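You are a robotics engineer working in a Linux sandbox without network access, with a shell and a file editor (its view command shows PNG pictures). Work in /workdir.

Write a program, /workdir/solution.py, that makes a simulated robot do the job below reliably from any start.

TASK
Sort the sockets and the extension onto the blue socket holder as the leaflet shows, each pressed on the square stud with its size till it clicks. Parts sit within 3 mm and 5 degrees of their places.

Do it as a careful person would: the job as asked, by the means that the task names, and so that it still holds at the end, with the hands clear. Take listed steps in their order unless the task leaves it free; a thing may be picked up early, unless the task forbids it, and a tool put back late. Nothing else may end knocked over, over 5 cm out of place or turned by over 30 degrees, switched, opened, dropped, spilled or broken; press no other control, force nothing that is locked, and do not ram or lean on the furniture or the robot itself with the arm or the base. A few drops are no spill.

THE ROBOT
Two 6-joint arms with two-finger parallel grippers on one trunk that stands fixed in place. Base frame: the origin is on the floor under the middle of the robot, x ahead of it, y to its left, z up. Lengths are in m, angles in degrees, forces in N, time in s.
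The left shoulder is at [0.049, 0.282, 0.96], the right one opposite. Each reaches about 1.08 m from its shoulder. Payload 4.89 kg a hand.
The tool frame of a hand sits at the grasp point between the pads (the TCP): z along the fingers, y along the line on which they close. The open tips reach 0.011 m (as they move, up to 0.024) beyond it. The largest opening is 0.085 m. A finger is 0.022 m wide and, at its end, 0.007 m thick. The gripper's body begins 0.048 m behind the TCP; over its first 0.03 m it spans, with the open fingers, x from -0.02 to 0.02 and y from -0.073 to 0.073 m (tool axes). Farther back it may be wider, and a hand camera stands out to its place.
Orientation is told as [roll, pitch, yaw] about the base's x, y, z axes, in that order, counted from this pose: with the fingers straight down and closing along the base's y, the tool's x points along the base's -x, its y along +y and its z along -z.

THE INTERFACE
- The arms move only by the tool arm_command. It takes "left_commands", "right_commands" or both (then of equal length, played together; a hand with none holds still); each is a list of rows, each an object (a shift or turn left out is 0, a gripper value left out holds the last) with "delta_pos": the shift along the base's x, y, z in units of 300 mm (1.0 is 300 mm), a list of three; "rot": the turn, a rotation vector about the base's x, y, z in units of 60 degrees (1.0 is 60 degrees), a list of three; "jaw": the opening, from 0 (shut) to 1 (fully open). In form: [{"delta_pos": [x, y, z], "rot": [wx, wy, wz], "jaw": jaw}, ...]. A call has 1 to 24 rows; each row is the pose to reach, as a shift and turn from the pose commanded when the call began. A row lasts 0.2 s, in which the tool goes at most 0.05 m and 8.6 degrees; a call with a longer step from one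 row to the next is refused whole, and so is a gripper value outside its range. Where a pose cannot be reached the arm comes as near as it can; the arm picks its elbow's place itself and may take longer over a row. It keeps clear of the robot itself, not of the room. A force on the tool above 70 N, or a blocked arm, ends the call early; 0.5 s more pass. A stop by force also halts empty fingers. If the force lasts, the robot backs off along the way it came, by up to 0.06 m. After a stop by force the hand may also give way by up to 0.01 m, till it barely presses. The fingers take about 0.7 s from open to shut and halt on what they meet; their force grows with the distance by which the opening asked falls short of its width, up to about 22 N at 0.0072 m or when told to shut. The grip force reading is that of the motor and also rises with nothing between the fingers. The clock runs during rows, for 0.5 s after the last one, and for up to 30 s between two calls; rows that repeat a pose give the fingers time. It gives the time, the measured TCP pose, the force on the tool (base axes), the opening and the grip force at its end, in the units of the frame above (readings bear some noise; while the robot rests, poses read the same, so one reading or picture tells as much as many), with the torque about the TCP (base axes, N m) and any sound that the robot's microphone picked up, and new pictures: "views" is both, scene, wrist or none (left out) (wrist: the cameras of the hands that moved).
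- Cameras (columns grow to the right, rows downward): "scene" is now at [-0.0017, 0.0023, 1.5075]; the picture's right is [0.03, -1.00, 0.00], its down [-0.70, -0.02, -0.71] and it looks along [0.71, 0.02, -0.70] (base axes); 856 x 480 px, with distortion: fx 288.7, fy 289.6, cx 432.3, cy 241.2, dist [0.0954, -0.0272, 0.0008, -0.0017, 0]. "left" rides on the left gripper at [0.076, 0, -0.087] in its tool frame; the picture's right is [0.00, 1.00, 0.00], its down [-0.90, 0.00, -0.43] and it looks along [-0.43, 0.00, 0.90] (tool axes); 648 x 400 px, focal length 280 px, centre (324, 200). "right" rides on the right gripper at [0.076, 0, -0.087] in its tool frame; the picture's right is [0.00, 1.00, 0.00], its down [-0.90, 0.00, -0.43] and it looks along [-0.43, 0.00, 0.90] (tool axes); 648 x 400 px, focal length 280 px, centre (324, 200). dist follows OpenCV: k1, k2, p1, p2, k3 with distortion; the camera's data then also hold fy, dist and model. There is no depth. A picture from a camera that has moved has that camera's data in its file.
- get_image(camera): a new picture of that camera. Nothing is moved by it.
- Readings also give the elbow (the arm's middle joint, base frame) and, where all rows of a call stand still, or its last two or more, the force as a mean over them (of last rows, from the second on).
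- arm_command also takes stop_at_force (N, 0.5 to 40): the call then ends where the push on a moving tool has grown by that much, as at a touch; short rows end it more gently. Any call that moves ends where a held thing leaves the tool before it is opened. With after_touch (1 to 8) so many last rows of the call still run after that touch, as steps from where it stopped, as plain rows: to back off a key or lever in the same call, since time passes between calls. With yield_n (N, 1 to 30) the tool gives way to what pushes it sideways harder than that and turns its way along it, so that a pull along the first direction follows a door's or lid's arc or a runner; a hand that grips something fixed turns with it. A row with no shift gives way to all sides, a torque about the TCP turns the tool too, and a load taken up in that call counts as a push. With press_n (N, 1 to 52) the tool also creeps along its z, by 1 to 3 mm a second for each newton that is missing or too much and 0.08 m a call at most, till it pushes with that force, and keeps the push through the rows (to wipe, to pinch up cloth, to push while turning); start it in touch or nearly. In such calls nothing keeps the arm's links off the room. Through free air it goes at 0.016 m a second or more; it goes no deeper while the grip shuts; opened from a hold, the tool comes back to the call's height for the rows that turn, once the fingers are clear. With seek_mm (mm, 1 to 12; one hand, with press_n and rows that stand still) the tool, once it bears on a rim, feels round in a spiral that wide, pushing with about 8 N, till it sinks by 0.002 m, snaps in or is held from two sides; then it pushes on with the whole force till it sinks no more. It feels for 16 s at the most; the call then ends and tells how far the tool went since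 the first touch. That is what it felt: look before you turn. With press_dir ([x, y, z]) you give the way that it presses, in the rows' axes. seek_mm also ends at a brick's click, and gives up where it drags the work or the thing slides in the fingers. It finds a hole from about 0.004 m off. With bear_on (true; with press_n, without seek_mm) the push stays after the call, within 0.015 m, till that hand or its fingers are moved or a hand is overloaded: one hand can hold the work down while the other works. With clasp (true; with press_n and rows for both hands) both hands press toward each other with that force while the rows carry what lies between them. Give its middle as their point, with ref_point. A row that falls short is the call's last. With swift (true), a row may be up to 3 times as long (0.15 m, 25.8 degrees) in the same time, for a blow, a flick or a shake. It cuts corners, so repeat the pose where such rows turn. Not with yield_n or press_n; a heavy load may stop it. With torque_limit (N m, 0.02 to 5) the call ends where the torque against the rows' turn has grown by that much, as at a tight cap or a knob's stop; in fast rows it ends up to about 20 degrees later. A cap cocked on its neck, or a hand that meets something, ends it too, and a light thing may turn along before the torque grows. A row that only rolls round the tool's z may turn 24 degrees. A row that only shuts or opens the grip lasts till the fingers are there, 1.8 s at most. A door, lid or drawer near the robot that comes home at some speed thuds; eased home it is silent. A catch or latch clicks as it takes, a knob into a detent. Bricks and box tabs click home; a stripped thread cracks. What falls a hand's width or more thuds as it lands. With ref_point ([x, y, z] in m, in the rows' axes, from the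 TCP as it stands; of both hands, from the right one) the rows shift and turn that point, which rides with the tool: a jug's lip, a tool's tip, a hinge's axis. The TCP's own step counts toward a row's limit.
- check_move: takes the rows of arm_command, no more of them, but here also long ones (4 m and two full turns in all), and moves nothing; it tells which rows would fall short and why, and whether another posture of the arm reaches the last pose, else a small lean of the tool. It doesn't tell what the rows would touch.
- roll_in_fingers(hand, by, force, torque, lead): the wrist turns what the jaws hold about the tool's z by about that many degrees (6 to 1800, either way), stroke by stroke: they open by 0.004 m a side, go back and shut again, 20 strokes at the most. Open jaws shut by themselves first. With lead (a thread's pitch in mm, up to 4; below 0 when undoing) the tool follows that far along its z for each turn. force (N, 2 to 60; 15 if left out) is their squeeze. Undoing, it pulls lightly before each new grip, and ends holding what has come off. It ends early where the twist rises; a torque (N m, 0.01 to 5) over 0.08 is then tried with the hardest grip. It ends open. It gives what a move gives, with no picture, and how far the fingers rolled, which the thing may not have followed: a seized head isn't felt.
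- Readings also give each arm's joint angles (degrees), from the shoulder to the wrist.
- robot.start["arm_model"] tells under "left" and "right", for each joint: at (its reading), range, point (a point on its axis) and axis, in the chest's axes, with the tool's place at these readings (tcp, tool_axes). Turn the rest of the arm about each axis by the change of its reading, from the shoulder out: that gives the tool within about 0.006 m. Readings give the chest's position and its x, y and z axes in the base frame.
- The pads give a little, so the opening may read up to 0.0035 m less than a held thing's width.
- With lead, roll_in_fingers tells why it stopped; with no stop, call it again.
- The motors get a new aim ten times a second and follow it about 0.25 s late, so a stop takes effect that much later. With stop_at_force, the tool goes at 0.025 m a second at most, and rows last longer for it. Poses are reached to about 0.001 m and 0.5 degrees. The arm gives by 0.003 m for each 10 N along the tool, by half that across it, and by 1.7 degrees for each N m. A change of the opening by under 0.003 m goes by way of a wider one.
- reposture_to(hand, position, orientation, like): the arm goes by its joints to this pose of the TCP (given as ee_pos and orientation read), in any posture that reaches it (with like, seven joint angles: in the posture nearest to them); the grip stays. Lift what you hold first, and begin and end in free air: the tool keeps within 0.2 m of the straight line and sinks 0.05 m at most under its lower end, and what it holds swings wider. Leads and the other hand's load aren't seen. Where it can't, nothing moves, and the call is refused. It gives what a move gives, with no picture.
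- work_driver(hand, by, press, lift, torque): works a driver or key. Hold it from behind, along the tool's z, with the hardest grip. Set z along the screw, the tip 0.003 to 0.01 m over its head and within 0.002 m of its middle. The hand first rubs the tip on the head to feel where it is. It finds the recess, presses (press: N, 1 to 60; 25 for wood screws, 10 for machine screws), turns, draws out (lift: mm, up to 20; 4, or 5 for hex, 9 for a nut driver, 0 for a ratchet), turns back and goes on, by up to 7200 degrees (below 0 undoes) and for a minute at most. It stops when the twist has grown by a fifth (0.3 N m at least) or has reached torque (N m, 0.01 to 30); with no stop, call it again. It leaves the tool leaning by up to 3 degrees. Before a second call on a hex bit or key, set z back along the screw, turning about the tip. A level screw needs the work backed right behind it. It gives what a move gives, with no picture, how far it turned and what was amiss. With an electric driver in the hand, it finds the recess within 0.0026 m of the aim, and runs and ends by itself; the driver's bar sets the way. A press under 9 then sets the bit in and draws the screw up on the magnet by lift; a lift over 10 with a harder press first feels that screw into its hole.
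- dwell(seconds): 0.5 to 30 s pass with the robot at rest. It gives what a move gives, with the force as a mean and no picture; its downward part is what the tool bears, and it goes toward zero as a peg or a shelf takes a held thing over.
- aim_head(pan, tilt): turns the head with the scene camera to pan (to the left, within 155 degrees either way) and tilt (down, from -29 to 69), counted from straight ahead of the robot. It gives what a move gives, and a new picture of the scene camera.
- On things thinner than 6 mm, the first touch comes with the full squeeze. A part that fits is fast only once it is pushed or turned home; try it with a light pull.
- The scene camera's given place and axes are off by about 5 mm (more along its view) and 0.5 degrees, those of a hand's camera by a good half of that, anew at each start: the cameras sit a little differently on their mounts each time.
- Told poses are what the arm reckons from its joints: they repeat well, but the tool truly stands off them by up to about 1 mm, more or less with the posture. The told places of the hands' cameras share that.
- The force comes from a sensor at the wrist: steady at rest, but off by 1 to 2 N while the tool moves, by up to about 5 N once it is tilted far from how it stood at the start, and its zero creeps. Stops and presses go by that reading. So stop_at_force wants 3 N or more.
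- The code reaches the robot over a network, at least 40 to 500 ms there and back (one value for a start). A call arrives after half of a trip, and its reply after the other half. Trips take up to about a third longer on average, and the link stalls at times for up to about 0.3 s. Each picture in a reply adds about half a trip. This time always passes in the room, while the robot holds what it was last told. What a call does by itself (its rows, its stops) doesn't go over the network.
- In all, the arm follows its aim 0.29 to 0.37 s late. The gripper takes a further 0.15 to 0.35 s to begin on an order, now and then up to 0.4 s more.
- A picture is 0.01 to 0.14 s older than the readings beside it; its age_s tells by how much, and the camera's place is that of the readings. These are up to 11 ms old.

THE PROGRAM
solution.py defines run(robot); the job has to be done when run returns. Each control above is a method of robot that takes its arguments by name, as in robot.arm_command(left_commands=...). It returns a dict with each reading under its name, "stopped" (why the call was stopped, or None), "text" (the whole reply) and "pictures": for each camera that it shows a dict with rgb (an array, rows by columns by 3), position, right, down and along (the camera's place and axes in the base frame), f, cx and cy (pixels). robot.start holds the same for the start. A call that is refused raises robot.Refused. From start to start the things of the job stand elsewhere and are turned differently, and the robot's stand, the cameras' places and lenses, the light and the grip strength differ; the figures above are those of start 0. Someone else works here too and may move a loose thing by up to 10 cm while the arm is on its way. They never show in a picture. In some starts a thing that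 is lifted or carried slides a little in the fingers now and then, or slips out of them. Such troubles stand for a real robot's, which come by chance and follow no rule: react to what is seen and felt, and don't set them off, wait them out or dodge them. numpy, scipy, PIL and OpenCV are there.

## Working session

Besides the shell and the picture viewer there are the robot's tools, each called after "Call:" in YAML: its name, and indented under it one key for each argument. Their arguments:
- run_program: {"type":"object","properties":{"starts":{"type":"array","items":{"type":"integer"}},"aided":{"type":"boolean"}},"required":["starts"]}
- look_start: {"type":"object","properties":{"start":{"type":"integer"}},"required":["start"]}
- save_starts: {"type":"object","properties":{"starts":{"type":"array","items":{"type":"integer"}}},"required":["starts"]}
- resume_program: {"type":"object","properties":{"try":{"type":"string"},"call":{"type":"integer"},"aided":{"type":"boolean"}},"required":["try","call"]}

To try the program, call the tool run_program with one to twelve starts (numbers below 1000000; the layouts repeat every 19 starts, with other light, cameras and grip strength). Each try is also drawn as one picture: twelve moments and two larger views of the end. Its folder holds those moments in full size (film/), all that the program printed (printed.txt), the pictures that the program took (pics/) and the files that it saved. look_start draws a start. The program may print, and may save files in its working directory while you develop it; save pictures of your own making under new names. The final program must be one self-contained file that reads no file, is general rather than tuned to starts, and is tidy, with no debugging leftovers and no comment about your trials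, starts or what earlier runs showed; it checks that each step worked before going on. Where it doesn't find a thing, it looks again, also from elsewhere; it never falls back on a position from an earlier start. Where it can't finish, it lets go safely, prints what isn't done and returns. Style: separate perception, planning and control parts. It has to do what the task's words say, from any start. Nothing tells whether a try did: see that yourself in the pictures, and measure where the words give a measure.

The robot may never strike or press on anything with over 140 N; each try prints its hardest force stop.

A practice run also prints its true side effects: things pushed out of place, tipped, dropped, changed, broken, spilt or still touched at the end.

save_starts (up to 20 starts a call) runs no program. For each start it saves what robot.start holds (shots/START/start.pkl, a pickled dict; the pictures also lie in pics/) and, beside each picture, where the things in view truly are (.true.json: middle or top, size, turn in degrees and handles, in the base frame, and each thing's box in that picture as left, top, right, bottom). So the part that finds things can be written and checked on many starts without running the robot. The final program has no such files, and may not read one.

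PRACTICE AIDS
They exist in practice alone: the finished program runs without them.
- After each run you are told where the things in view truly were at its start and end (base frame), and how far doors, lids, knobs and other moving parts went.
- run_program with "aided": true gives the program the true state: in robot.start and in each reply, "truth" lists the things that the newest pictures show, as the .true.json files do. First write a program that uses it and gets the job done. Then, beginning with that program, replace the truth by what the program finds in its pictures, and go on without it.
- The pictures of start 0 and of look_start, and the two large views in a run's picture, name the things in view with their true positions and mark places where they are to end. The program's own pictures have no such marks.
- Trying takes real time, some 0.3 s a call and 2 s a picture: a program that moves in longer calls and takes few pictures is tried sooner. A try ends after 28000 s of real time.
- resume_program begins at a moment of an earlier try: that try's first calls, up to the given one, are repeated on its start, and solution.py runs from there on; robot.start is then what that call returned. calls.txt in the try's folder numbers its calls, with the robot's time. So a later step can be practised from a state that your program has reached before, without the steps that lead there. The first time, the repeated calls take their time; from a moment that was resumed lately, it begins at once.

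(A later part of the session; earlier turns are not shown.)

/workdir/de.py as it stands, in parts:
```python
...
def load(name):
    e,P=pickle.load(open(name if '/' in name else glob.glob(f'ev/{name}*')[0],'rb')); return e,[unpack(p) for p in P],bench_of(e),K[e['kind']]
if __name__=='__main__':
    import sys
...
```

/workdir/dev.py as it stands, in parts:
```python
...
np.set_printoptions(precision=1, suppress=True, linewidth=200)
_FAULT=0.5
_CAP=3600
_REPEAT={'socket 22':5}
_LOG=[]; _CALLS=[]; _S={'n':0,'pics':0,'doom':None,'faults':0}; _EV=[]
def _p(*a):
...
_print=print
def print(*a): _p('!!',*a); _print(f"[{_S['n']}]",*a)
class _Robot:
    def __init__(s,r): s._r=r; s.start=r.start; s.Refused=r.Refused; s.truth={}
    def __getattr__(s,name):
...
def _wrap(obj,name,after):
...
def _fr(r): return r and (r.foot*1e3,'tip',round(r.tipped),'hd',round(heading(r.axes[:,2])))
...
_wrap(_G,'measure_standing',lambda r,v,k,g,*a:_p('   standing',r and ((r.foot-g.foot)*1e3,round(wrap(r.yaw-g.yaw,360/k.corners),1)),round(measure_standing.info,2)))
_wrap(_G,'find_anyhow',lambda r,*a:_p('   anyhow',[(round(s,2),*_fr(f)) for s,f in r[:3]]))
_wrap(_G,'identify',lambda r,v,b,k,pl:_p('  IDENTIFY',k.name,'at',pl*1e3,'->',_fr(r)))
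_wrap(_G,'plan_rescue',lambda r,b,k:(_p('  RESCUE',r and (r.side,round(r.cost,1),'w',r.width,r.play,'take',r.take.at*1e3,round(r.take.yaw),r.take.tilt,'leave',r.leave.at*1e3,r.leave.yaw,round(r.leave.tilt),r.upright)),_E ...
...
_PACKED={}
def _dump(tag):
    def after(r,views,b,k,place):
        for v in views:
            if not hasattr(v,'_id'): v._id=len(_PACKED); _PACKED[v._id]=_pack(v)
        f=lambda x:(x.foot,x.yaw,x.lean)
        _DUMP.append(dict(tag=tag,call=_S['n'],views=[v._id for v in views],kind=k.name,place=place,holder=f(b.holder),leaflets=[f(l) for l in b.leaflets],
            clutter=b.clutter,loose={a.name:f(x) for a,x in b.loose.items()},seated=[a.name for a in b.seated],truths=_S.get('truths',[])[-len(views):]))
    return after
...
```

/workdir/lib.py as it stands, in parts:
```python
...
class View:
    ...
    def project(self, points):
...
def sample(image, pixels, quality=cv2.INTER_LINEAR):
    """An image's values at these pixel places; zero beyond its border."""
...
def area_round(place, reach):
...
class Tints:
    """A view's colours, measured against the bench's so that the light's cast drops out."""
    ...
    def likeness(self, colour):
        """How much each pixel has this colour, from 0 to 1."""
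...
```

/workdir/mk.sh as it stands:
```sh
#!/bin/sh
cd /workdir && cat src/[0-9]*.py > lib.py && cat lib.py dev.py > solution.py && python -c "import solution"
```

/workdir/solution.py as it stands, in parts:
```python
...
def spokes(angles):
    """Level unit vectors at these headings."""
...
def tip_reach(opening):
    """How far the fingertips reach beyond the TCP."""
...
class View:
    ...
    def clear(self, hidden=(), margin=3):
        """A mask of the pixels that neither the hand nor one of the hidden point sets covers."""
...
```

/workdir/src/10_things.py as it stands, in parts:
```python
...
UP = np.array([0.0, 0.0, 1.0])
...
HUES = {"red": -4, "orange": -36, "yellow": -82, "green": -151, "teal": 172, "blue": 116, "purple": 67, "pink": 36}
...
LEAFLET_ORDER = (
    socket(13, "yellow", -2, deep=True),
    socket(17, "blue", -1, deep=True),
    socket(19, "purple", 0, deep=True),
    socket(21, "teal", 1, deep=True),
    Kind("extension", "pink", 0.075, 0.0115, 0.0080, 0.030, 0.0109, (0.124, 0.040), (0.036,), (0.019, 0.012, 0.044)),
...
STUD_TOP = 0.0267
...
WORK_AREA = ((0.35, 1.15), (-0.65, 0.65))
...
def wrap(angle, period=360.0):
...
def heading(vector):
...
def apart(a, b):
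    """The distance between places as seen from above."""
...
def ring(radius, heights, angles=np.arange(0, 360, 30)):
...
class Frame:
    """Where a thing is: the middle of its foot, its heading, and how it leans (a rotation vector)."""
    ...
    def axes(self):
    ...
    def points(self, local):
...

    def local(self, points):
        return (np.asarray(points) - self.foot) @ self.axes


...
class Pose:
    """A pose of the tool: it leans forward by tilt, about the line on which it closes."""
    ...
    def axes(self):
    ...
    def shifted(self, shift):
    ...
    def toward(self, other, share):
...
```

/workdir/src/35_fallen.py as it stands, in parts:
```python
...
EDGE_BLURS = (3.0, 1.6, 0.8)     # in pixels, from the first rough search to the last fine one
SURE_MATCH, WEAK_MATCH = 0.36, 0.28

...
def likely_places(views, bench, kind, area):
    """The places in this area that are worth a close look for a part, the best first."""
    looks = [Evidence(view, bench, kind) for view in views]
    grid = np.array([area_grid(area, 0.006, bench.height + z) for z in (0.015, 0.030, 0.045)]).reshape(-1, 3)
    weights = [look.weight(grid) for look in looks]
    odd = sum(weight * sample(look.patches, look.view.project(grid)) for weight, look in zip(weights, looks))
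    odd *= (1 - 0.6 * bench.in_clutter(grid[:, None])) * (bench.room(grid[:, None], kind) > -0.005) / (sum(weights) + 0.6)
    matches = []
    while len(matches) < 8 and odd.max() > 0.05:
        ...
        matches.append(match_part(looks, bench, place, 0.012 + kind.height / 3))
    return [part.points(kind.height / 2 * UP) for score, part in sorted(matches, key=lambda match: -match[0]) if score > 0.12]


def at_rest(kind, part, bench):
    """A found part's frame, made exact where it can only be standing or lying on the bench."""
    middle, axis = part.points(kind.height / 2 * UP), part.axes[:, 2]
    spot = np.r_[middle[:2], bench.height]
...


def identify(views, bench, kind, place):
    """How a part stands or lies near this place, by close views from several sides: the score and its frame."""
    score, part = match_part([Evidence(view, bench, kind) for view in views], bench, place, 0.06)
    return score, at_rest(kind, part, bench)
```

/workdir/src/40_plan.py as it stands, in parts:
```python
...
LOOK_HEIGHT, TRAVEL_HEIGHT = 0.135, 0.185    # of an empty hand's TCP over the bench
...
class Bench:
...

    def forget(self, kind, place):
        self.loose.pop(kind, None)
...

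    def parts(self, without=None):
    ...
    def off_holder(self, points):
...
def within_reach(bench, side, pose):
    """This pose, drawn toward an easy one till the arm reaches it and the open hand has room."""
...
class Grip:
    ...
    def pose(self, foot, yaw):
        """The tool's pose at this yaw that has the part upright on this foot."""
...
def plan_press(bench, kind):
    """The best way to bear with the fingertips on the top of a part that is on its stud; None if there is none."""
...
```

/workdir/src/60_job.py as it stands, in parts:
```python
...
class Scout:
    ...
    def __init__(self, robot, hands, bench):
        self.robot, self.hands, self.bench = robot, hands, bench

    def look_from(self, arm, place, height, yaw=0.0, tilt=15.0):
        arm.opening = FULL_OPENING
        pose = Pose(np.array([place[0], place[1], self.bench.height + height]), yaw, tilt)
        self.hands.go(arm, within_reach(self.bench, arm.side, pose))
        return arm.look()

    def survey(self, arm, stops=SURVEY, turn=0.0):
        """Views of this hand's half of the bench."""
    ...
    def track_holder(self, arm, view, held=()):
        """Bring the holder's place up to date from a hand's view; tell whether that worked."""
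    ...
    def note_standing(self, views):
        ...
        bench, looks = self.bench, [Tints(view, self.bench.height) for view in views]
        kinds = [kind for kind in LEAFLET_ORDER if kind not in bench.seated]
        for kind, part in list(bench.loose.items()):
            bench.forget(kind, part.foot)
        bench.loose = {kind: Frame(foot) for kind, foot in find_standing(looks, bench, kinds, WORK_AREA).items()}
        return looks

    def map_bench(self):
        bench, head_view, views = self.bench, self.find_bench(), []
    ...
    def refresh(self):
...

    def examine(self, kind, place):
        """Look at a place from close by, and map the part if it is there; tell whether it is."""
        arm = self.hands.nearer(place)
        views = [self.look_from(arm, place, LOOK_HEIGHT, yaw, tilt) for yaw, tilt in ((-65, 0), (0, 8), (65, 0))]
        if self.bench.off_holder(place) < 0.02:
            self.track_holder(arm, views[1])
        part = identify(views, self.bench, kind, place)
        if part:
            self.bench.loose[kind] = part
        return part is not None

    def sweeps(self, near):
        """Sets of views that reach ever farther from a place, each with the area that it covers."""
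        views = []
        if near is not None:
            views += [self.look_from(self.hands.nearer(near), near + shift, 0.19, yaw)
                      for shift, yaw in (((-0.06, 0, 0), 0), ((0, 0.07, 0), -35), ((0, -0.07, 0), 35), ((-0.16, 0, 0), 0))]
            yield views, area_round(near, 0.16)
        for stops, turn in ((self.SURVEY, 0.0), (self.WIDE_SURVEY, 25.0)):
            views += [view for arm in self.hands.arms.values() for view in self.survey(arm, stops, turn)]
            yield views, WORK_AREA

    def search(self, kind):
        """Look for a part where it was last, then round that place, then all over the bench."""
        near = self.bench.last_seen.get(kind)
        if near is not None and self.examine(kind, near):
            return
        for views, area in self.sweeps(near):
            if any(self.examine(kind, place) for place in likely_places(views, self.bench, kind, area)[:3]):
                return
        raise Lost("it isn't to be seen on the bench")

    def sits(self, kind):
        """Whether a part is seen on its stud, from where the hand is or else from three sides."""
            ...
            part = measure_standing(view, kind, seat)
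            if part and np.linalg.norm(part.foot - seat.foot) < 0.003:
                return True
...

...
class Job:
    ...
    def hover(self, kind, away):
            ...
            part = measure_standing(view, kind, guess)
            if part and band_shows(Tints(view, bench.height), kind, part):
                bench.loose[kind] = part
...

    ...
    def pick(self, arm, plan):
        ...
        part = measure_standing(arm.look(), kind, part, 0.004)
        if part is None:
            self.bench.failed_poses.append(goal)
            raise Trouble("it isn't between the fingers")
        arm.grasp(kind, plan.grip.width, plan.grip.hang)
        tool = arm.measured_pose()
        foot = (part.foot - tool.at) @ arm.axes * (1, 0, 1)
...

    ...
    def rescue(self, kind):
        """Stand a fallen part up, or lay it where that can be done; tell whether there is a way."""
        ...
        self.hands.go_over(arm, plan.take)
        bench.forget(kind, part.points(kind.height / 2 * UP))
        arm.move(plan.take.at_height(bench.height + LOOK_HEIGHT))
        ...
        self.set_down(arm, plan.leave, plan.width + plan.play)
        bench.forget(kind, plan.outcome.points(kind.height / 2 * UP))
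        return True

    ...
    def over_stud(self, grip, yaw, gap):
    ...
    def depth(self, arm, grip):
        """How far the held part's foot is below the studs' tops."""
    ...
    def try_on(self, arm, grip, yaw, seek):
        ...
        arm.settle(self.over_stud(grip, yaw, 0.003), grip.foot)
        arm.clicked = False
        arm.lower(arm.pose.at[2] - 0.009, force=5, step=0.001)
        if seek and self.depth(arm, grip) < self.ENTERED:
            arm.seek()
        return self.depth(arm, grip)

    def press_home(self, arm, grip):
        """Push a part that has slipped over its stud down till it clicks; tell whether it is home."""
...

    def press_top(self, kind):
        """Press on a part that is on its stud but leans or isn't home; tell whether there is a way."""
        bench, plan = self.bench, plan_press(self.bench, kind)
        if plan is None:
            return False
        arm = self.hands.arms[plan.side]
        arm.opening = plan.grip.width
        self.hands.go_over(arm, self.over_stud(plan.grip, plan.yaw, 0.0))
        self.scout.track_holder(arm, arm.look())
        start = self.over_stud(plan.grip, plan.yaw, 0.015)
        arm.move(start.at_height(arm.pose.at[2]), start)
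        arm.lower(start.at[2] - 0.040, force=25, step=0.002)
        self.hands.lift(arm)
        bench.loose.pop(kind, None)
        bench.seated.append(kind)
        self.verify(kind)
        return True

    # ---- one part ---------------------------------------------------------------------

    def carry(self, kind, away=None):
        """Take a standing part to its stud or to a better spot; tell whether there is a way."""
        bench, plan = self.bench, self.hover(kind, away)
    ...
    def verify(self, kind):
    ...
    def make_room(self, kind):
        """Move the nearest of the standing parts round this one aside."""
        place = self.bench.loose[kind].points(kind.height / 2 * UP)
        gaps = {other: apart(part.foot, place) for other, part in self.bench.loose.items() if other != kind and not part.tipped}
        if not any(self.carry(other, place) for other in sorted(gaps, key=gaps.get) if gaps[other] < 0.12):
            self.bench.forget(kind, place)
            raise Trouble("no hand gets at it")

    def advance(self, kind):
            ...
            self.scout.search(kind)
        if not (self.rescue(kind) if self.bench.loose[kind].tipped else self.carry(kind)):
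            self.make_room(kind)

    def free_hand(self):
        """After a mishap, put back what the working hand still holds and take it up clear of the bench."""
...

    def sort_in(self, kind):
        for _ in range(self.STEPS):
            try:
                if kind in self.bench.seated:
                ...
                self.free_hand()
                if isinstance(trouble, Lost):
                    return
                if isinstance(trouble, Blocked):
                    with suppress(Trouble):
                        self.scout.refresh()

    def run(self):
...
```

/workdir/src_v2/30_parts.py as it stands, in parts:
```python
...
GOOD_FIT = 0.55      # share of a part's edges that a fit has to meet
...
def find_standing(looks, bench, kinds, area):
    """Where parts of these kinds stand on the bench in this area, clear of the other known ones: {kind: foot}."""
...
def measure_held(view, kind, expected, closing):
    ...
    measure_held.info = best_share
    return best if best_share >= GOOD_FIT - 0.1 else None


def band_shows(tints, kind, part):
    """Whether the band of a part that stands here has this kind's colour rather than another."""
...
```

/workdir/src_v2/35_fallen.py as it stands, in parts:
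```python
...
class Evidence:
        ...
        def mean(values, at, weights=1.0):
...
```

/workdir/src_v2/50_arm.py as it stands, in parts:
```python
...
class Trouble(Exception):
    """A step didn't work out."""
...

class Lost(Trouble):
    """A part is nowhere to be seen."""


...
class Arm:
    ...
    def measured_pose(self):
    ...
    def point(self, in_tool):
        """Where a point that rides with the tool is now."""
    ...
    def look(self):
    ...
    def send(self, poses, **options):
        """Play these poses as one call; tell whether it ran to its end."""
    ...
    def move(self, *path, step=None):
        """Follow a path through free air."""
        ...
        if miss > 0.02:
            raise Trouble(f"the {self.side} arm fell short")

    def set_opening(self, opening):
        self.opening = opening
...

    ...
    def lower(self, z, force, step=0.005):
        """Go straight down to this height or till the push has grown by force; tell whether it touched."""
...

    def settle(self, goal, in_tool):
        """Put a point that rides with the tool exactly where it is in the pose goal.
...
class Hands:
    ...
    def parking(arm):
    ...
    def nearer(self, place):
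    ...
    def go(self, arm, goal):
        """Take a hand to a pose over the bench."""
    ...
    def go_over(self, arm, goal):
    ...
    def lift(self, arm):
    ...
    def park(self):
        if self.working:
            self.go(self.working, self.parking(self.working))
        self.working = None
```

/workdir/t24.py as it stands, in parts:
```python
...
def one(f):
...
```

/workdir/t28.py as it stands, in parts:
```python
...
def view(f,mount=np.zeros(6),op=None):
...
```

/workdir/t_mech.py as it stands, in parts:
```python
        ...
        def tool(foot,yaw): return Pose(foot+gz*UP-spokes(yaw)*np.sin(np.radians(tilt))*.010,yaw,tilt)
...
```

```bash
cd /workdir && python - <<'EOF'
def edit(p,*pairs):
    s=open(p).read()
    for a,b in pairs:
        assert s.count(a)==1,(p,a[:60],s.count(a))
        s=s.replace(a,b)
    open(p,'w').write(s)
def between(p,a,b):
    s=open(p).read(); i=s.index(a); return s[i:s.index(b,i)] if b else s[i:]

edit('src/10_things.py',('''    def local(self, points):''','''    def middle(self, kind):
        return self.points(kind.height / 2 * UP)

    def local(self, points):'''))
P='src/30_parts.py'
edit(P,("    return best if best_share >= GOOD_FIT - 0.1 else None","    return best if best_share >= GOOD_FIT else None"),
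 (between(P,'def band_shows',None),'''def band_shows(looks, kind, part):
    """Whether the band of a part that is here has this kind's colour rather than another."""
    shares = dict.fromkeys(HUES, 0.0)
    for tints in looks:
        facing = heading(part.local(tints.view.position)) + np.linspace(-60, 60, 13)
        pixels = tints.view.project(part.points(ring(kind.radius, (0.006, 0.010, 0.014), facing)))
        for colour in HUES:
            shares[colour] += sample(tints.likeness(colour), pixels).mean() / len(looks)
    return max(shares.values()) < 0.3 or max(shares, key=shares.get) == kind.colour
'''))
P='src/35_fallen.py'
edit(P,("SURE_MATCH, WEAK_MATCH = 0.36, 0.28","GOOD_MATCH = 0.33"),
 ('''    return score, at_rest(kind, part, bench)
''','''    if not band_shows([Tints(view, bench.height) for view in views], kind, part):
        score /= 2
    return score, at_rest(kind, part, bench)
'''),("part.points(kind.height / 2 * UP) for score","part.middle(kind) for score"),("middle, axis = part.points(kind.height / 2 * UP),","middle, axis = part.middle(kind),"))
edit('src/40_plan.py',('''    def forget(self, kind, place):''','''    def on_stud(self, kind):
        """Whether a part that isn't seated has yet slipped over its own stud."""
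        part, seat = self.loose[kind], self.seat(kind)
        return apart(part.foot, seat.foot) < 0.004 and part.foot[2] < self.height + STUD_TOP - 0.002 and part.tipped < 12

    def forget(self, kind, place):'''))
P='src/50_arm.py'
edit(P,('''class Lost(Trouble):
    """A part is nowhere to be seen."""
''','''class FellShort(Trouble):
    """The arm didn't get where it was sent."""


class Hopeless(Trouble):
    """Nothing can be done for a part as things stand."""
'''),('''raise Trouble(f"the {self.side} arm fell short")''','''raise FellShort(f"the {self.side} arm fell short")'''),
('''    def set_opening(self, opening):''','''    def unfold(self, place):
        """Go by the joints to this place, with the fingers down and in a posture like the first one."""
        with suppress(self.robot.Refused):
            self.reply = self.robot.reposture_to(hand=self.side, position=place.tolist(), orientation=[0.0, 0.0, 0.0],
                                                 like=list(self.robot.start[f"{self.side}_joint angles"]))
            self.pose = Pose(place)
            self.pose = self.measured_pose()

    def set_opening(self, opening):'''),
('''    def settle(self, goal, in_tool):''','''    def drag(self, shift):
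        """Move sideways while bearing down lightly."""
        goal = self.pose.shifted(shift * (1, 1, 0))
        self.send([self.pose.toward(goal, share) for share in np.linspace(0, 1, 8)], press_n=10, press_dir=[0.0, 0.0, -1.0])
        self.pose = self.measured_pose()

    def settle(self, goal, in_tool):'''),
('''        if self.working:
            self.go(self.working, self.parking(self.working))
''','''        if self.working:
            try:
                self.go(self.working, self.parking(self.working))
            except FellShort:
                self.working.unfold(self.parking(self.working).at)
'''))
P='src/60_job.py'
edit(P,('''        self.hands.go(arm, within_reach(self.bench, arm.side, pose))
        return arm.look()
''','''        with suppress(FellShort):
            self.hands.go(arm, within_reach(self.bench, arm.side, pose))
        return arm.look()
'''),
('''        kinds = [kind for kind in LEAFLET_ORDER if kind not in bench.seated]
        for kind, part in list(bench.loose.items()):
            bench.forget(kind, part.foot)
        bench.loose = {kind: Frame(foot) for kind, foot in find_standing(looks, bench, kinds, WORK_AREA).items()}
''','''        for kind, part in list(bench.loose.items()):
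            if not part.tipped:
                bench.forget(kind, part.foot)
        kinds = [kind for kind in LEAFLET_ORDER if kind not in bench.parts()]
        bench.loose.update({kind: Frame(foot) for kind, foot in find_standing(looks, bench, kinds, WORK_AREA).items()})
'''),
(between(P,'    def examine(','    def sits('),'''    def examine(self, kind, place):
        """Look at a place from close by; gives how well the part matches something there, and its frame."""
        arm = self.hands.nearer(place)
        views = [self.look_from(arm, place, LOOK_HEIGHT, yaw, tilt) for yaw, tilt in ((-65, 0), (0, 8), (65, 0))]
        if self.bench.off_holder(place) < 0.02:
            self.track_holder(arm, views[1])
        return identify(views, self.bench, kind, place)

    def places_to_look(self, kind):
        """Where a part was last, then likely places round there, then likely ones all over the bench."""
        near, views = self.bench.last_seen.get(kind), []
        if near is not None:
            yield near
            views += [self.look_from(self.hands.nearer(near), near + shift, 0.19, yaw)
                      for shift, yaw in (((-0.06, 0, 0), 0), ((0, 0.07, 0), -35), ((0, -0.07, 0), 35), ((-0.16, 0, 0), 0))]
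            yield from likely_places(views, self.bench, kind, area_round(near, 0.18))[:2]
        for stops, turn in ((self.SURVEY, 0.0), (self.WIDE_SURVEY, 25.0)):
            views += [view for arm in self.hands.arms.values() for view in self.survey(arm, stops, turn)]
            yield from likely_places(views, self.bench, kind, WORK_AREA)[:3]

    def search(self, kind):
        """Put a part on the map, however it stands or lies."""
        for place in self.places_to_look(kind):
            score, part = self.examine(kind, place)
            if score > 0.7 * GOOD_MATCH and apart(part.middle(kind), place) > 0.035:
                score, part = self.examine(kind, part.middle(kind))
            if score > GOOD_MATCH:
                self.bench.loose[kind] = part
                return
        raise Hopeless("it isn't to be seen on the bench")

'''),
("np.linalg.norm(part.foot - seat.foot) < 0.003:","np.linalg.norm(part.foot - seat.foot) < min(0.003, 0.065 * kind.height):"),
('''        if part:
            grip = replace(grip, foot=(part.foot - tool.at) @ arm.axes, tilt=tool.tilt + part.lean @ closing,
                           twist=grip.twist + wrap(expected.yaw - part.yaw, 360 / grip.kind.corners))
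''','''        if part is None:
            raise Trouble("it isn't seen to be straight in the fingers")
        grip = replace(grip, foot=(part.foot - tool.at) @ arm.axes, tilt=tool.tilt + part.lean @ closing,
                       twist=grip.twist + wrap(expected.yaw - part.yaw, 360 / grip.kind.corners))
'''),
("band_shows(Tints(view, bench.height), kind, part)","band_shows([Tints(view, bench.height)], kind, part)"),
("bench.forget(kind, part.points(kind.height / 2 * UP))","bench.forget(kind, part.middle(kind))"),
("plan.outcome.points(kind.height / 2 * UP)","plan.outcome.middle(kind)"),
("self.bench.loose[kind].points(kind.height / 2 * UP)","self.bench.loose[kind].middle(kind)"),
('''        arm.clicked = False
        if apart(arm.point(grip.foot), bench.seat(grip.kind).foot) < 0.003 and self.depth(arm, grip) > self.ENTERED:
            if self.press_home(arm, grip):
                return grip, True
''',''),
(between(P,'    def press_top(','    # ---- one part'),'''    def press_top(self, kind):
        """Right a part that leans on its stud and press it home, by its top; tell whether there is a way."""
        bench, plan = self.bench, plan_press(self.bench, kind)
        if plan is None:
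            return False
        arm, part = self.hands.arms[plan.side], bench.loose[kind]
        aside = (part.axes[:, 2] - UP) * kind.height
        start = self.over_stud(plan.grip, plan.yaw, 0.012).shifted(aside)
        arm.opening = plan.grip.width
        self.hands.go_over(arm, start)
        bench.forget(kind, part.foot)
        arm.move(start)
        if not arm.lower(start.at[2] - 0.028, force=6, step=0.002):
            raise Trouble("the fingers didn't meet its top")
        arm.drag(-aside)
        arm.lower(start.at[2] - 0.036, force=25, step=0.0015)
        bench.seated.append(kind)
        self.hands.lift(arm)
        self.verify(kind)
        return True

'''),
('''            self.bench.forget(kind, place)
            raise Trouble("no hand gets at it")''','''            raise Hopeless("no hand gets at it")'''),
('''        if not (self.rescue(kind) if self.bench.loose[kind].tipped else self.carry(kind)):
''','''        step = self.press_top if self.bench.on_stud(kind) else self.rescue if self.bench.loose[kind].tipped else self.carry
        if not step(kind):
'''),
('''                if isinstance(trouble, Lost):
                    return
                if isinstance(trouble, Blocked):
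                    with suppress(Trouble):
                        self.scout.refresh()
''','''                if isinstance(trouble, Hopeless):
                    return
                with suppress(Trouble):
                    if isinstance(trouble, FellShort):
                        self.hands.park()
                    if isinstance(trouble, Blocked):
                        self.scout.refresh()
'''))
edit('dev.py',("_wrap(_G,'find_anyhow',lambda r,*a:_p('   anyhow',[(round(s,2),*_fr(f)) for s,f in r[:3]]))\n",""),
 ("'->',_fr(r)))","'->',round(r[0],2),_fr(r[1])))\n_wrap(_G,'likely_places',lambda r,v,*a:_p('   likely',len(v),[p[:2]*1e3 for p in r[:3]]))\n_wrap(_G,'plan_press',lambda r,b,k:(_p('  PRESSTOP',r and (r.side,r.yaw,r.grip.tilt),_fr(b.loose.get(k))),_EV.append('top')))"),
 ("def print(*a): _p('!!',*a); _print(f\"[{_S['n']}]\",*a)","def print(*a):\n    _p('!!',*a)\n    if 'slipped' not in str(a): _print(f\"[{_S['n']}]\",*a)"),
 ("_REPEAT={'socket 22':5}","_REPEAT={'socket 22':2}"),("_FAULT=0.5","_FAULT=0.35"),("_CAP=3600","_CAP=3300"))
EOF
./mk.sh && python t24.py 0.4 && python t20.py 2>&1 | tail -4 | cut -c1-250
```

```text
present 70 good scores [0.21 0.22 0.5  0.58 0.62] time 2.0
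 weak: 47_0353 14/180H 19,0 | 47_0367 14/180H 20,0 | 47_0374 14/180H 21,0 | 47_0471 14/180H 21,0 | 47_0696 14/180H 21,0 | 48_0644 10/15H 22,0 | 48_0876 17/180H 39,0 | 49_0425 14/0H 26,0 | 49_0446 14/0H 22,0 | 49_0903 22/90 0,22 | 49_0910 22/90 0,25
absent 53 ghosts [0.12 0.19 0.27 0.3  0.38]
 worst: 45_0509 22 37 | 49_0418 14 34 | 48_0330 ext 31 | 49_0695 17 29 | 47_1495 17 27 | 47_2040 17 26 | 47_2033 17 25 | 47_1547 17 25 | 47_1799 17 24 | 48_0760 13 23 | 49_0597 14 23 | 47_0516 14 22
15 8 l0:1 r0:0 l0:0 l0:0 l0:0 l0:1 l0:1 l0:1 l0:1 r0:2 l10:3 r0:8 13
16 14 l0:0 r0:0 l0:0 r0:0 l0:0 r0:0 r0:0 r0:0 r0:1 r0:1 l10:5 l20:7 10
17 14 l0:2 r0:2 l30:5 l0:1 l0:1 r0:1 l10:3 r0:2 l10:5 r10:5 l10:5 l20:5 9
18 14 l0:0 l10:3 l20:4 r10:4 l0:2 l0:0 l0:0 r0:2 l0:1 r0:2 l10:4 r20:4 5
```

```bash
cd /workdir && cat > t31.py <<'EOF'
from de import *
rows=[]
for n,k,b,s,*_ in pickle.load(open('cases.pkl','rb')):
    e,V,_,_=load(n); part=b.loose[k]; looks=[Tints(v,b.height) for v in V]; shares=dict.fromkeys(HUES,0.)
    for t in looks:
        facing=heading(part.local(t.view.position))+np.linspace(-60,60,13)
        px=t.view.project(part.points(ring(k.radius,(0.006,0.010,0.014),facing)))
        for c in HUES: shares[c]+=sample(t.likeness(c),px).mean()/3
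    own=shares.pop(k.colour,None); o=max(shares,key=shares.get)
    if own is None or own<0.45 or shares[o]>0.2: rows.append('%s %s/%d %s %s%.2f'%(n,k.colour,part.tipped,'-' if own is None else '%.2f'%own,o,shares[o]))
print(' | '.join(rows))
EOF
python t31.py
```

```text
44_0146 blue/0 0.44 purple0.00 | 44_0564 purple/0 0.31 pink0.01 | 44_0626 white/90 - blue0.06 | 44_0641 white/0 - red0.00 | 44_0660 white/1 - blue0.24 | 45_0451 purple/0 0.28 pink0.01 | 45_0523 white/0 - red0.00 | 46_1569 teal/0 0.11 blue0.00 | 46_1697 orange/0 0.69 red0.22 | 46_1773 yellow/0 0.41 orange0.00 | 47_0353 green/179 0.36 teal0.52 | 47_0367 green/175 0.21 teal0.52 | 47_0374 green/179 0.28 teal0.51 | 47_0471 green/179 0.17 teal0.56 | 47_0696 green/178 0.36 teal0.39 | 47_2240 white/29 - blue0.14 | 47_2256 white/0 - red0.00 | 48_0289 teal/0 0.21 red0.00 | 48_0517 pink/95 0.94 purple0.23 | 48_0644 red/14 0.27 pink0.60 | 48_0672 red/14 0.49 pink0.40 | 48_0992 purple/0 0.27 pink0.01 | 48_1062 white/0 - red0.00 | 48_1095 white/0 - red0.00 | 49_0227 purple/0 0.24 pink0.00 | 49_0425 green/2 0.07 teal0.37 | 49_0446 green/3 0.06 teal0.32 | 49_0763 blue/0 0.42 purple0.00 | 49_0840 white/0 - red0.00 | 49_0876 white/0 - red0.00 | 49_0903 white/90 - blue0.15 | 49_0910 white/90 - blue0.13
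```

```bash
cd /workdir && python - <<'EOF'
p='src/30_parts.py'; s=open(p).read()
s=s[:s.index('def band_shows')]+'''def band_shows(looks, kind, part):
    """Whether the band of a part that is here has this kind's colour rather than that of a part of like shape."""
    shares = {other.colour: 0.0 for other in LEAFLET_ORDER
              if other.height == kind.height and abs(other.radius - kind.radius) < 0.003 and other.colour in HUES}
    for tints in looks:
        facing = heading(part.local(tints.view.position)) + np.linspace(-60, 60, 13)
        pixels = tints.view.project(part.points(ring(kind.radius, (0.006, 0.010, 0.014), facing)))
        for colour in shares:
            shares[colour] += sample(tints.likeness(colour), pixels).mean() / len(looks)
    return max(shares.values()) < 0.3 or max(shares, key=shares.get) == kind.colour
'''
open(p,'w').write(s)
EOF
./mk.sh; cat > t32.py <<'EOF'
# how well does a wrong kind of like shape match?
from de import *
from multiprocessing import Pool
cv2.setNumThreads(1)
def one(c):
    n,k,b,s,*_=c; e,V,_,_=load(n); part=b.loose.pop(k)
    o=min([o for o in LEAFLET_ORDER if o!=k],key=lambda o:abs(o.radius-k.radius)+abs(o.height-k.height)+abs(o.top_radius-k.top_radius)/2)
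    b.loose.pop(o,None); b.seated=[x for x in b.seated if x!=o]
    s1,p=identify(V,b,k,e['place']); s2,p2=identify(V,b,o,e['place'])
    return n,k.name,o.name,s1,s2*(apart(p2.middle(o),part.middle(k))<0.012),round(part.tipped)
if __name__=='__main__':
    R=Pool(2).map(one,pickle.load(open('cases.pkl','rb')))
    print('own min',np.sort([r[3] for r in R])[:4].round(2)); print(' | '.join('%s %s as %s %.2f %.2f/%d'%r for r in R if r[4]>.33).replace('socket ',''))
EOF
python t32.py
```

```text
own min [0.37 0.39 0.42 0.42]
44_0564 19 as 17 0.74 0.41/0 | 44_0641 22 as 19 0.55 0.36/0 | 45_0451 19 as 17 0.67 0.38/0 | 45_0523 22 as 19 0.52 0.39/0 | 46_1569 deep 21 as deep 19 0.59 0.37/0 | 47_2256 22 as 19 0.48 0.36/0 | 48_0289 deep 21 as deep 19 0.60 0.34/0 | 48_0992 19 as 17 0.72 0.41/0 | 48_1062 22 as 19 0.59 0.35/0 | 48_1095 22 as 19 0.55 0.36/0 | 49_0227 deep 19 as deep 17 0.67 0.37/0 | 49_0425 14 as 13 0.53 0.42/2 | 49_0446 14 as 13 0.45 0.37/3 | 49_0763 17 as 19 0.80 0.33/0 | 49_0840 22 as 19 0.53 0.34/0 | 49_0876 22 as 19 0.54 0.36/0
```

```bash
cd /workdir && cat > ed.py <<'EOF'
def edit(p,*pairs):
    s=open(p).read()
    for a,b in pairs:
        assert s.count(a)==1,(p,a[:60],s.count(a))
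        s=s.replace(a,b)
    open(p,'w').write(s)
def between(p,a,b):
    s=open(p).read(); i=s.index(a); return s[i:s.index(b,i)] if b else s[i:]
EOF
python - <<'EOF'
from ed import *
edit('src/60_job.py',
('''        self.robot, self.hands, self.bench = robot, hands, bench
''','''        self.robot, self.hands, self.bench = robot, hands, bench
        self.finds = []          # where the part at hand has been found so far
'''),
('''        """Put a part on the map, however it stands or lies."""
''','''        """Put a part on the map, however it stands or lies. A find that led nowhere before counts for less."""
'''),
('''            if score > GOOD_MATCH:
                self.bench.loose[kind] = part
''','''            if score * 0.8 ** sum(apart(part.middle(kind), find) < 0.004 for find in self.finds) > GOOD_MATCH:
                self.bench.loose[kind] = part
                self.finds.append(part.middle(kind))
'''),
('''    def sort_in(self, kind):
''','''    def sort_in(self, kind):
        self.scout.finds.clear()
'''))
edit('dev.py',("def _dump(tag):\n    def after(r,views,b,k,place):\n","def _dump(tag):\n    def after(r,views,b,k,place):\n        if len(_PACKED)>160: return\n"),
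 ("clutter=b.clutter,","clutter=b.clutter,wood=b.known_wood,"))
EOF
cat > x_knock.py <<'EOF'

# ---- experiment: after the job, deep sockets are knocked askew and the job's last pass runs again ----
_jobrun=Job.run
def _experiment(job):
    _jobrun(job)
    b=job.bench; rng=_S['rng']; _S['left']={k.name:0 for k in LEAFLET_ORDER}
    for i in [*rng.permutation(5)[:2],5+rng.integers(7)]:
        kind=LEAFLET_ORDER[i]
        if kind not in b.seated: continue
        try:
            plan=plan_press(b,kind); arm=job.hands.arms[plan.side]; arm.opening=0.004
            way=spokes(b.holder.yaw+90+rng.uniform(-25,25))*(1 if kind.stud[1]<0 else -1)
            p=Pose(b.seat(kind).foot+(kind.height-0.010+tip_reach(0))*UP-way*(kind.radius+0.019),wrap(heading(way)+90,180))
            job.hands.go_over(arm,p); arm.lower(p.at[2],force=6)
            arm.send([p.shifted(way*0.002*j) for j in range(1,13)],stop_at_force=float(rng.uniform(3,8))); arm.pose=arm.measured_pose()
            with suppress(Trouble): arm.move(p)
            job.hands.lift(arm); job.verify(kind); job.sort_in(kind)
        except Trouble as t: print('knock',t); job.free_hand()
    arm=job.hands.working
    if arm:
        arm.unfold(job.hands.parking(arm).at); _print('unfold',arm.pose.at.round(2)*100,round(arm.pose.yaw),round(arm.pose.tilt),len(b.seated))
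    job.hands.park()
Job.run=_experiment
EOF
./mk.sh && cat x_knock.py >> solution.py && python -c "import solution"; rm -f runs/017_*/dump.pkl
```

```text
(no output)
```

Call:
run_program:
  starts: [50,51,52,53,54,55]

```text
start 50: the program ran to its end; ended at 2384 s after 979 calls; force stops 0; side effects: none; picture: runs/018_start50/film.png
truly, at the start (base frame, m): socket holder middle [0.613, 0.104, 0.753], turned -117.0 degrees; banded short socket middle [0.729, -0.211, 0.759], turned 82.0 degrees; banded short socket middle [0.788, 0.038, 0.759], turned -155.0 degrees; banded short socket middle [0.836, 0.007, 0.759], turned -68.0 degrees; banded short socket middle [0.515, 0.348, 0.759], turned -87.0 degrees; banded short socket middle [0.648, -0.246, 0.759], turned 34.0 degrees; banded short socket middle [0.679, 0.428, 0.759], turned 29.0 degrees; banded short socket middle [0.56, -0.23, 0.759], turned -56.0 degrees; banded deep socket middle [0.625, 0.368, 0.778], turned 82.0 degrees; banded deep socket middle [0.801, -0.26, 0.778], turned 99.0 degrees; banded deep socket middle [0.568, 0.346, 0.778], turned -122.0 degrees; banded deep socket middle [0.772, -0.13, 0.778], turned 130.0 degrees; banded short extension middle [0.822, 0.161, 0.777], turned -6.0 degrees; maxi fuse middle [0.616, -0.38, 0.765], turned -90.0 degrees; maxi fuse middle [0.662, -0.38, 0.765], turned -90.0 degrees; maxi fuse middle [0.708, -0.38, 0.765], turned -90.0 degrees
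truly, at the end (base frame, m): socket holder middle [0.614, 0.105, 0.753], turned -117.0 degrees; banded short socket middle [0.667, 0.2, 0.773], turned 70.0 degrees; banded short socket middle [0.632, 0.195, 0.775], turned 152.0 degrees; banded short socket middle [0.612, 0.156, 0.775], turned 152.0 degrees; banded short socket middle [0.591, 0.117, 0.775], turned -117.0 degrees; banded short socket middle [0.571, 0.078, 0.775], turned 63.0 degrees; banded short socket middle [0.552, 0.038, 0.775], turned 62.0 degrees; banded short socket middle [0.531, -0.001, 0.775], turned -117.0 degrees; banded deep socket middle [0.706, 0.197, 0.794], turned -25.0 degrees; banded deep socket middle [0.678, 0.142, 0.795], turned 153.0 degrees; banded deep socket middle [0.649, 0.087, 0.794], turned -117.0 degrees; banded deep socket middle [0.621, 0.032, 0.794], turned 153.0 degrees; banded short extension middle [0.592, -0.023, 0.794], turned -27.0 degrees; clear panel lid middle [0.562, -0.58, 0.77], turned -90.0 degrees; maxi fuse middle [0.616, -0.38, 0.765], turned -90.0 degrees; maxi fuse middle [0.662, -0.38, 0.765], turned -90.0 degrees
[77] deep socket 13: the left arm was stopped in row 3 (left hand): the held thing left the tool; the commanded pose is now the measured one
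[313] socket 10: it isn't to be seen on the bench
[926] socket 10: it isn't to be seen on the bench
  return _methods._mean(a, axis=axis, dtype=dtype,
  ret = ret.dtype.type(ret / rcount)
[939] Not on the holder: socket 10.
[958] deep socket 17: it isn't seen on its stud
unfold [ 42.  52. 105.] 0 0 11
snaps 10 tries 25 seeks 3 slides 0 faults 7 top up lay up lay up up top top top top real 2059

start 51: the program ran to its end; ended at 1624 s after 709 calls; force stops 0; side effects: none; picture: runs/018_start51/film.png
truly, at the start (base frame, m): socket holder middle [0.804, 0.186, 0.753], turned -92.0 degrees; banded short socket middle [0.612, 0.077, 0.759], turned -19.0 degrees; banded short socket middle [0.673, 0.135, 0.759], turned 92.0 degrees; banded short socket middle [0.765, -0.031, 0.759], turned 157.0 degrees; banded short socket middle [0.627, 0.247, 0.759], turned 176.0 degrees; banded short socket middle [0.767, -0.176, 0.759], turned 73.0 degrees; banded short socket middle [0.609, 0.145, 0.759], turned 48.0 degrees; banded short socket middle [0.752, -0.257, 0.759], turned -119.0 degrees; banded deep socket middle [0.605, 0.423, 0.778], turned 139.0 degrees; banded deep socket middle [0.827, -0.143, 0.778], turned -40.0 degrees; banded deep socket middle [0.692, 0.385, 0.778], turned 8.0 degrees; banded deep socket middle [0.762, -0.1, 0.778], turned 63.0 degrees; banded short extension middle [0.627, 0.371, 0.777], turned -131.0 degrees; maxi fuse middle [0.666, -0.38, 0.765], turned -90.0 degrees; maxi fuse middle [0.712, -0.38, 0.765], turned -90.0 degrees
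truly, at the end (base frame, m): socket holder middle [0.804, 0.186, 0.753], turned -92.0 degrees; banded short socket middle [0.783, 0.318, 0.775], turned 88.0 degrees; banded short socket middle [0.782, 0.274, 0.775], turned 88.0 degrees; banded short socket middle [0.78, 0.23, 0.775], turned 179.0 degrees; banded short socket middle [0.779, 0.187, 0.775], turned 179.0 degrees; banded short socket middle [0.778, 0.143, 0.775], turned 88.0 degrees; banded short socket middle [0.776, 0.099, 0.775], turned 88.0 degrees; banded short socket middle [0.775, 0.055, 0.775], turned 178.0 degrees; banded deep socket middle [0.848, 0.308, 0.794], turned 179.0 degrees; banded deep socket middle [0.846, 0.246, 0.794], turned -2.0 degrees; banded deep socket middle [0.844, 0.185, 0.795], turned 88.0 degrees; banded deep socket middle [0.842, 0.122, 0.794], turned -2.0 degrees; banded short extension middle [0.84, 0.061, 0.794], turned -93.0 degrees; clear panel lid middle [0.612, -0.58, 0.77], turned -90.0 degrees; maxi fuse middle [0.666, -0.38, 0.765], turned -90.0 degrees; maxi fuse middle [0.712, -0.38, 0.765], turned -90.0 degrees
[670] All parts are on their studs.
[688] deep socket 19: it isn't seen on its stud
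unfold [ 42.  52. 105.] 0 0 12
snaps 12 tries 25 seeks 0 slides 0 faults 4 up up lay up up top top top top real 1469

start 52: the program ran to its end; ended at 2640 s after 1035 calls; force stops 0; side effects: sk short socket on the floor; picture: runs/018_start52/film.png
truly, at the start (base frame, m): socket holder middle [0.749, -0.077, 0.753], turned -90.0 degrees; banded short socket middle [0.687, -0.277, 0.759], turned 93.0 degrees; banded short socket middle [0.778, 0.198, 0.759], turned 144.0 degrees; banded short socket middle [0.761, -0.321, 0.759], turned -123.0 degrees; banded short socket middle [0.8, 0.123, 0.759], turned 75.0 degrees; banded short socket middle [0.85, -0.105, 0.759], turned -74.0 degrees; banded short socket middle [0.601, 0.04, 0.759], turned 42.0 degrees; banded short socket middle [0.624, -0.044, 0.759], turned -30.0 degrees; banded deep socket middle [0.655, 0.182, 0.778], turned -167.0 degrees; banded deep socket middle [0.704, -0.353, 0.778], turned -174.0 degrees; banded deep socket middle [0.903, 0.249, 0.778], turned -112.0 degrees; banded deep socket middle [0.924, -0.329, 0.778], turned -7.0 degrees; banded short extension middle [0.771, 0.265, 0.777], turned -80.0 degrees; maxi fuse middle [0.666, -0.53, 0.765], turned -90.0 degrees; maxi fuse middle [0.712, -0.53, 0.765], turned -90.0 degrees; maxi fuse middle [0.758, -0.53, 0.765], turned -90.0 degrees
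truly, at the end (base frame, m): socket holder middle [0.75, -0.077, 0.753], turned -90.0 degrees; banded short socket middle [0.724, 0.055, 0.775], turned 90.0 degrees; banded short socket middle [0.724, 0.011, 0.775], turned 0.0 degrees; banded short socket middle [0.725, -0.033, 0.775], turned -90.0 degrees; banded short socket middle [0.726, -0.077, 0.775], turned 89.0 degrees; banded short socket middle [0.725, -0.121, 0.775], turned -89.0 degrees; banded short socket middle [0.786, 0.852, 0.014], turned 170.0 degrees; banded short socket middle [0.726, -0.209, 0.775], turned -90.0 degrees; banded deep socket middle [0.789, 0.047, 0.794], turned 180.0 degrees; banded deep socket middle [0.79, -0.015, 0.795], turned 0.0 degrees; banded deep socket middle [0.79, -0.077, 0.794], turned -179.0 degrees; banded deep socket middle [0.79, -0.139, 0.795], turned -90.0 degrees; banded short extension middle [0.791, -0.201, 0.794], turned 1.0 degrees; maxi fuse middle [0.666, -0.53, 0.765], turned -90.0 degrees; clear panel lid middle [0.612, -0.73, 0.77], turned -90.0 degrees; maxi fuse middle [0.712, -0.53, 0.765], turned -90.0 degrees
[273] extension: the fingers didn't close on it
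[700] socket 19: it isn't to be seen on the bench
[763] socket 22: it isn't seen to be straight in the fingers
[971] socket 19: it isn't to be seen on the bench
  return _methods._mean(a, axis=axis, dtype=dtype,
  ret = ret.dtype.type(ret / rcount)
[977] Not on the holder: socket 19.
[989] deep socket 21: it isn't seen on its stud
[1014] deep socket 17: it isn't seen on its stud
unfold [ 42. -52. 105.] 0 0 11
snaps 11 tries 21 seeks 0 slides 0 faults 6 lay up up up lay up up up top top top top top real 2183

start 53: the program ran to its end; ended at 2256 s after 1036 calls; force stops 0; side effects: sk short socket on the floor; picture: runs/018_start53/film.png
truly, at the start (base frame, m): socket holder middle [0.666, 0.009, 0.753], turned -175.0 degrees; banded short socket middle [0.537, -0.146, 0.759], turned 11.0 degrees; banded short socket middle [0.725, 0.275, 0.759], turned -12.0 degrees; banded short socket middle [0.694, 0.118, 0.759], turned 98.0 degrees; banded short socket middle [0.528, 0.228, 0.759], turned -177.0 degrees; banded short socket middle [0.713, -0.258, 0.759], turned 147.0 degrees; banded short socket middle [0.635, 0.172, 0.759], turned -44.0 degrees; banded short socket middle [0.699, -0.113, 0.759], turned 116.0 degrees; banded deep socket middle [0.712, 0.351, 0.778], turned -40.0 degrees; banded deep socket middle [0.801, -0.133, 0.778], turned 29.0 degrees; banded deep socket middle [0.767, 0.495, 0.778], turned -8.0 degrees; banded deep socket middle [0.748, 0.201, 0.778], turned -78.0 degrees; banded short extension middle [0.777, 0.147, 0.777], turned -166.0 degrees; maxi fuse middle [0.662, -0.38, 0.765], turned -90.0 degrees; maxi fuse middle [0.616, -0.38, 0.765], turned -90.0 degrees; maxi fuse middle [0.708, -0.38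, 0.765], turned -90.0 degrees
truly, at the end (base frame, m): socket holder middle [0.666, 0.009, 0.753], turned -175.0 degrees; banded short socket middle [0.796, 0.045, 0.784], turned -72.0 degrees; banded short socket middle [0.752, 0.041, 0.775], turned 4.0 degrees; banded short socket middle [0.708, 0.038, 0.775], turned 5.0 degrees; banded short socket middle [0.486, 0.039, 0.012], turned 33.0 degrees; banded short socket middle [0.621, 0.031, 0.775], turned 4.0 degrees; banded short socket middle [0.577, 0.027, 0.775], turned -85.0 degrees; banded short socket middle [0.533, 0.023, 0.775], turned -177.0 degrees; banded deep socket middle [0.793, -0.02, 0.794], turned 4.0 degrees; banded deep socket middle [0.731, -0.025, 0.795], turned 5.0 degrees; banded deep socket middle [0.67, -0.031, 0.794], turned 4.0 degrees; banded deep socket middle [0.608, -0.036, 0.794], turned -85.0 degrees; banded short extension middle [0.546, -0.041, 0.794], turned -175.0 degrees; clear panel lid middle [0.562, -0.58, 0.77], turned -90.0 degrees; maxi fuse middle [0.616, -0.38, 0.765], turned -90.0 degrees; maxi fuse middle [0.662, -0.38, 0.765], turned -90.0 degrees
[225] socket 10: it isn't seen on its stud
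[342] socket 10: it isn't to be seen on the bench
[525] socket 14: it isn't to be seen on the bench
[650] socket 22: the fingers didn't close on it
[666] socket 22: the fingers didn't close on it
[744] socket 10: it isn't seen on its stud
[867] socket 10: it isn't to be seen on the bench
[988] socket 14: it isn't to be seen on the bench
  return _methods._mean(a, axis=axis, dtype=dtype,
  ret = ret.dtype.type(ret / rcount)
[996] Not on the holder: socket 10, socket 14.
[1008] deep socket 17: it isn't seen on its stud
unfold [ 42.  52. 105.] 0 0 10
snaps 10 tries 19 seeks 0 slides 1 faults 1 top lay up top top top top top real 1978

start 54: the program ran to its end; ended at 1383 s after 584 calls; force stops 0; side effects: none; picture: runs/018_start54/film.png
truly, at the start (base frame, m): socket holder middle [0.673, -0.078, 0.753], turned 66.0 degrees; banded short socket middle [0.737, -0.294, 0.759], turned -14.0 degrees; banded short socket middle [0.459, -0.009, 0.759], turned -149.0 degrees; banded short socket middle [0.75, -0.393, 0.759], turned 110.0 degrees; banded short socket middle [0.642, 0.138, 0.759], turned 1.0 degrees; banded short socket middle [0.478, -0.246, 0.759], turned 32.0 degrees; banded short socket middle [0.483, 0.042, 0.759], turned 144.0 degrees; banded short socket middle [0.477, -0.387, 0.759], turned 3.0 degrees; banded deep socket middle [0.829, 0.269, 0.778], turned -25.0 degrees; banded deep socket middle [0.532, -0.457, 0.778], turned 2.0 degrees; banded deep socket middle [0.719, 0.156, 0.778], turned 157.0 degrees; banded deep socket middle [0.618, -0.341, 0.778], turned 148.0 degrees; banded short extension middle [0.594, 0.301, 0.777], turned 89.0 degrees; maxi fuse middle [0.566, -0.58, 0.765], turned -90.0 degrees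; maxi fuse middle [0.612, -0.58, 0.765], turned -90.0 degrees; maxi fuse middle [0.658, -0.58, 0.765], turned -90.0 degrees
truly, at the end (base frame, m): socket holder middle [0.673, -0.078, 0.753], turned 66.0 degrees; banded short socket middle [0.643, -0.209, 0.775], turned -23.0 degrees; banded short socket middle [0.661, -0.169, 0.775], turned 156.0 degrees; banded short socket middle [0.678, -0.129, 0.775], turned 156.0 degrees; banded short socket middle [0.696, -0.088, 0.775], turned -24.0 degrees; banded short socket middle [0.676, -0.037, 0.767], turned 126.0 degrees; banded short socket middle [0.731, -0.008, 0.775], turned 156.0 degrees; banded short socket middle [0.749, 0.033, 0.775], turned 66.0 degrees; banded deep socket middle [0.587, -0.176, 0.794], turned -24.0 degrees; banded deep socket middle [0.612, -0.119, 0.795], turned 66.0 degrees; banded deep socket middle [0.636, -0.062, 0.795], turned 156.0 degrees; banded deep socket middle [0.661, -0.005, 0.794], turned 157.0 degrees; banded short extension middle [0.686, 0.051, 0.794], turned -23.0 degrees; maxi fuse middle [0.566, -0.58, 0.765], turned -90.0 degrees; maxi fuse middle [0.612, -0.58, 0.765], turned -90.0 degrees; maxi fuse middle [0.658, -0.58, 0.765], turned -90.0 degrees
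[266] socket 12: it isn't between the fingers
[409] socket 17: the fingers didn't close on it
[416] socket 17: no hand gets at it
[482] deep socket 19: it isn't seen on its stud
[502] socket 17: no hand gets at it
[507] Not on the holder: socket 17.
[519] deep socket 21: it isn't seen on its stud
[544] deep socket 19: it isn't seen on its stud
[569] socket 19: it isn't seen on its stud
unfold [ 42. -52. 105.] 0 0 11
snaps 11 tries 17 seeks 0 slides 1 faults 3 lay up lay none top none top top top top top top real 1226

start 55: the program ran to its end; ended at 2054 s after 866 calls; force stops 0; side effects: none; picture: runs/018_start55/film.png
truly, at the start (base frame, m): socket holder middle [0.796, 0.034, 0.753], turned 95.0 degrees; banded short socket middle [0.642, -0.304, 0.759], turned 44.0 degrees; banded short socket middle [0.659, 0.247, 0.759], turned 133.0 degrees; banded short socket middle [0.786, -0.21, 0.759], turned 116.0 degrees; banded short socket middle [0.968, 0.225, 0.759], turned 92.0 degrees; banded short socket middle [0.928, -0.396, 0.759], turned 52.0 degrees; banded short socket middle [0.662, 0.1, 0.759], turned 44.0 degrees; banded short socket middle [0.655, -0.099, 0.759], turned 0.0 degrees; banded deep socket middle [0.741, 0.311, 0.778], turned -158.0 degrees; banded deep socket middle [0.904, -0.282, 0.778], turned 81.0 degrees; banded deep socket middle [1.015, 0.189, 0.778], turned 7.0 degrees; banded deep socket middle [0.68, -0.164, 0.778], turned -72.0 degrees; banded short extension middle [0.887, 0.275, 0.777], turned -102.0 degrees; maxi fuse middle [0.716, -0.53, 0.765], turned -90.0 degrees; maxi fuse middle [0.762, -0.53, 0.765], turned -90.0 degrees; maxi fuse middle [0.808, -0.53, 0.765], turned -90.0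 degrees
truly, at the end (base frame, m): socket holder middle [0.796, 0.034, 0.753], turned 95.0 degrees; banded short socket middle [0.833, -0.096, 0.775], turned 5.0 degrees; banded short socket middle [0.829, -0.052, 0.775], turned 95.0 degrees; banded short socket middle [0.825, -0.008, 0.775], turned -175.0 degrees; banded short socket middle [0.821, 0.036, 0.775], turned -85.0 degrees; banded short socket middle [0.817, 0.08, 0.775], turned 95.0 degrees; banded short socket middle [0.814, 0.124, 0.775], turned -86.0 degrees; banded short socket middle [0.81, 0.167, 0.775], turned -85.0 degrees; banded deep socket middle [0.767, -0.093, 0.795], turned -175.0 degrees; banded deep socket middle [0.765, -0.03, 0.795], turned -175.0 degrees; banded deep socket middle [0.756, 0.03, 0.794], turned 4.0 degrees; banded deep socket middle [0.751, 0.092, 0.794], turned 5.0 degrees; banded short extension middle [0.746, 0.154, 0.794], turned -85.0 degrees; maxi fuse middle [0.716, -0.53, 0.765], turned -90.0 degrees; clear panel lid middle [0.662, -0.73, 0.77], turned -90.0 degrees; maxi fuse middle [0.762, -0.53, 0.765], turned -90.0 degrees
[396] socket 13: it isn't between the fingers
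[511] socket 14: the fingers didn't close on it
[690] All parts are on their studs.
[702] deep socket 17: it isn't seen on its stud
[831] deep socket 17: it isn't to be seen on the bench
[844] deep socket 13: it isn't seen on its stud
[856] deep socket 13: the right arm was stopped in row 4 (right hand): the held thing left the tool; the commanded pose is now the measured one
unfold [ 42.  52. 105.] 0 0 11
snaps 12 tries 20 seeks 0 slides 3 faults 4 up lay up none lay lay up top top top top real 1798
```

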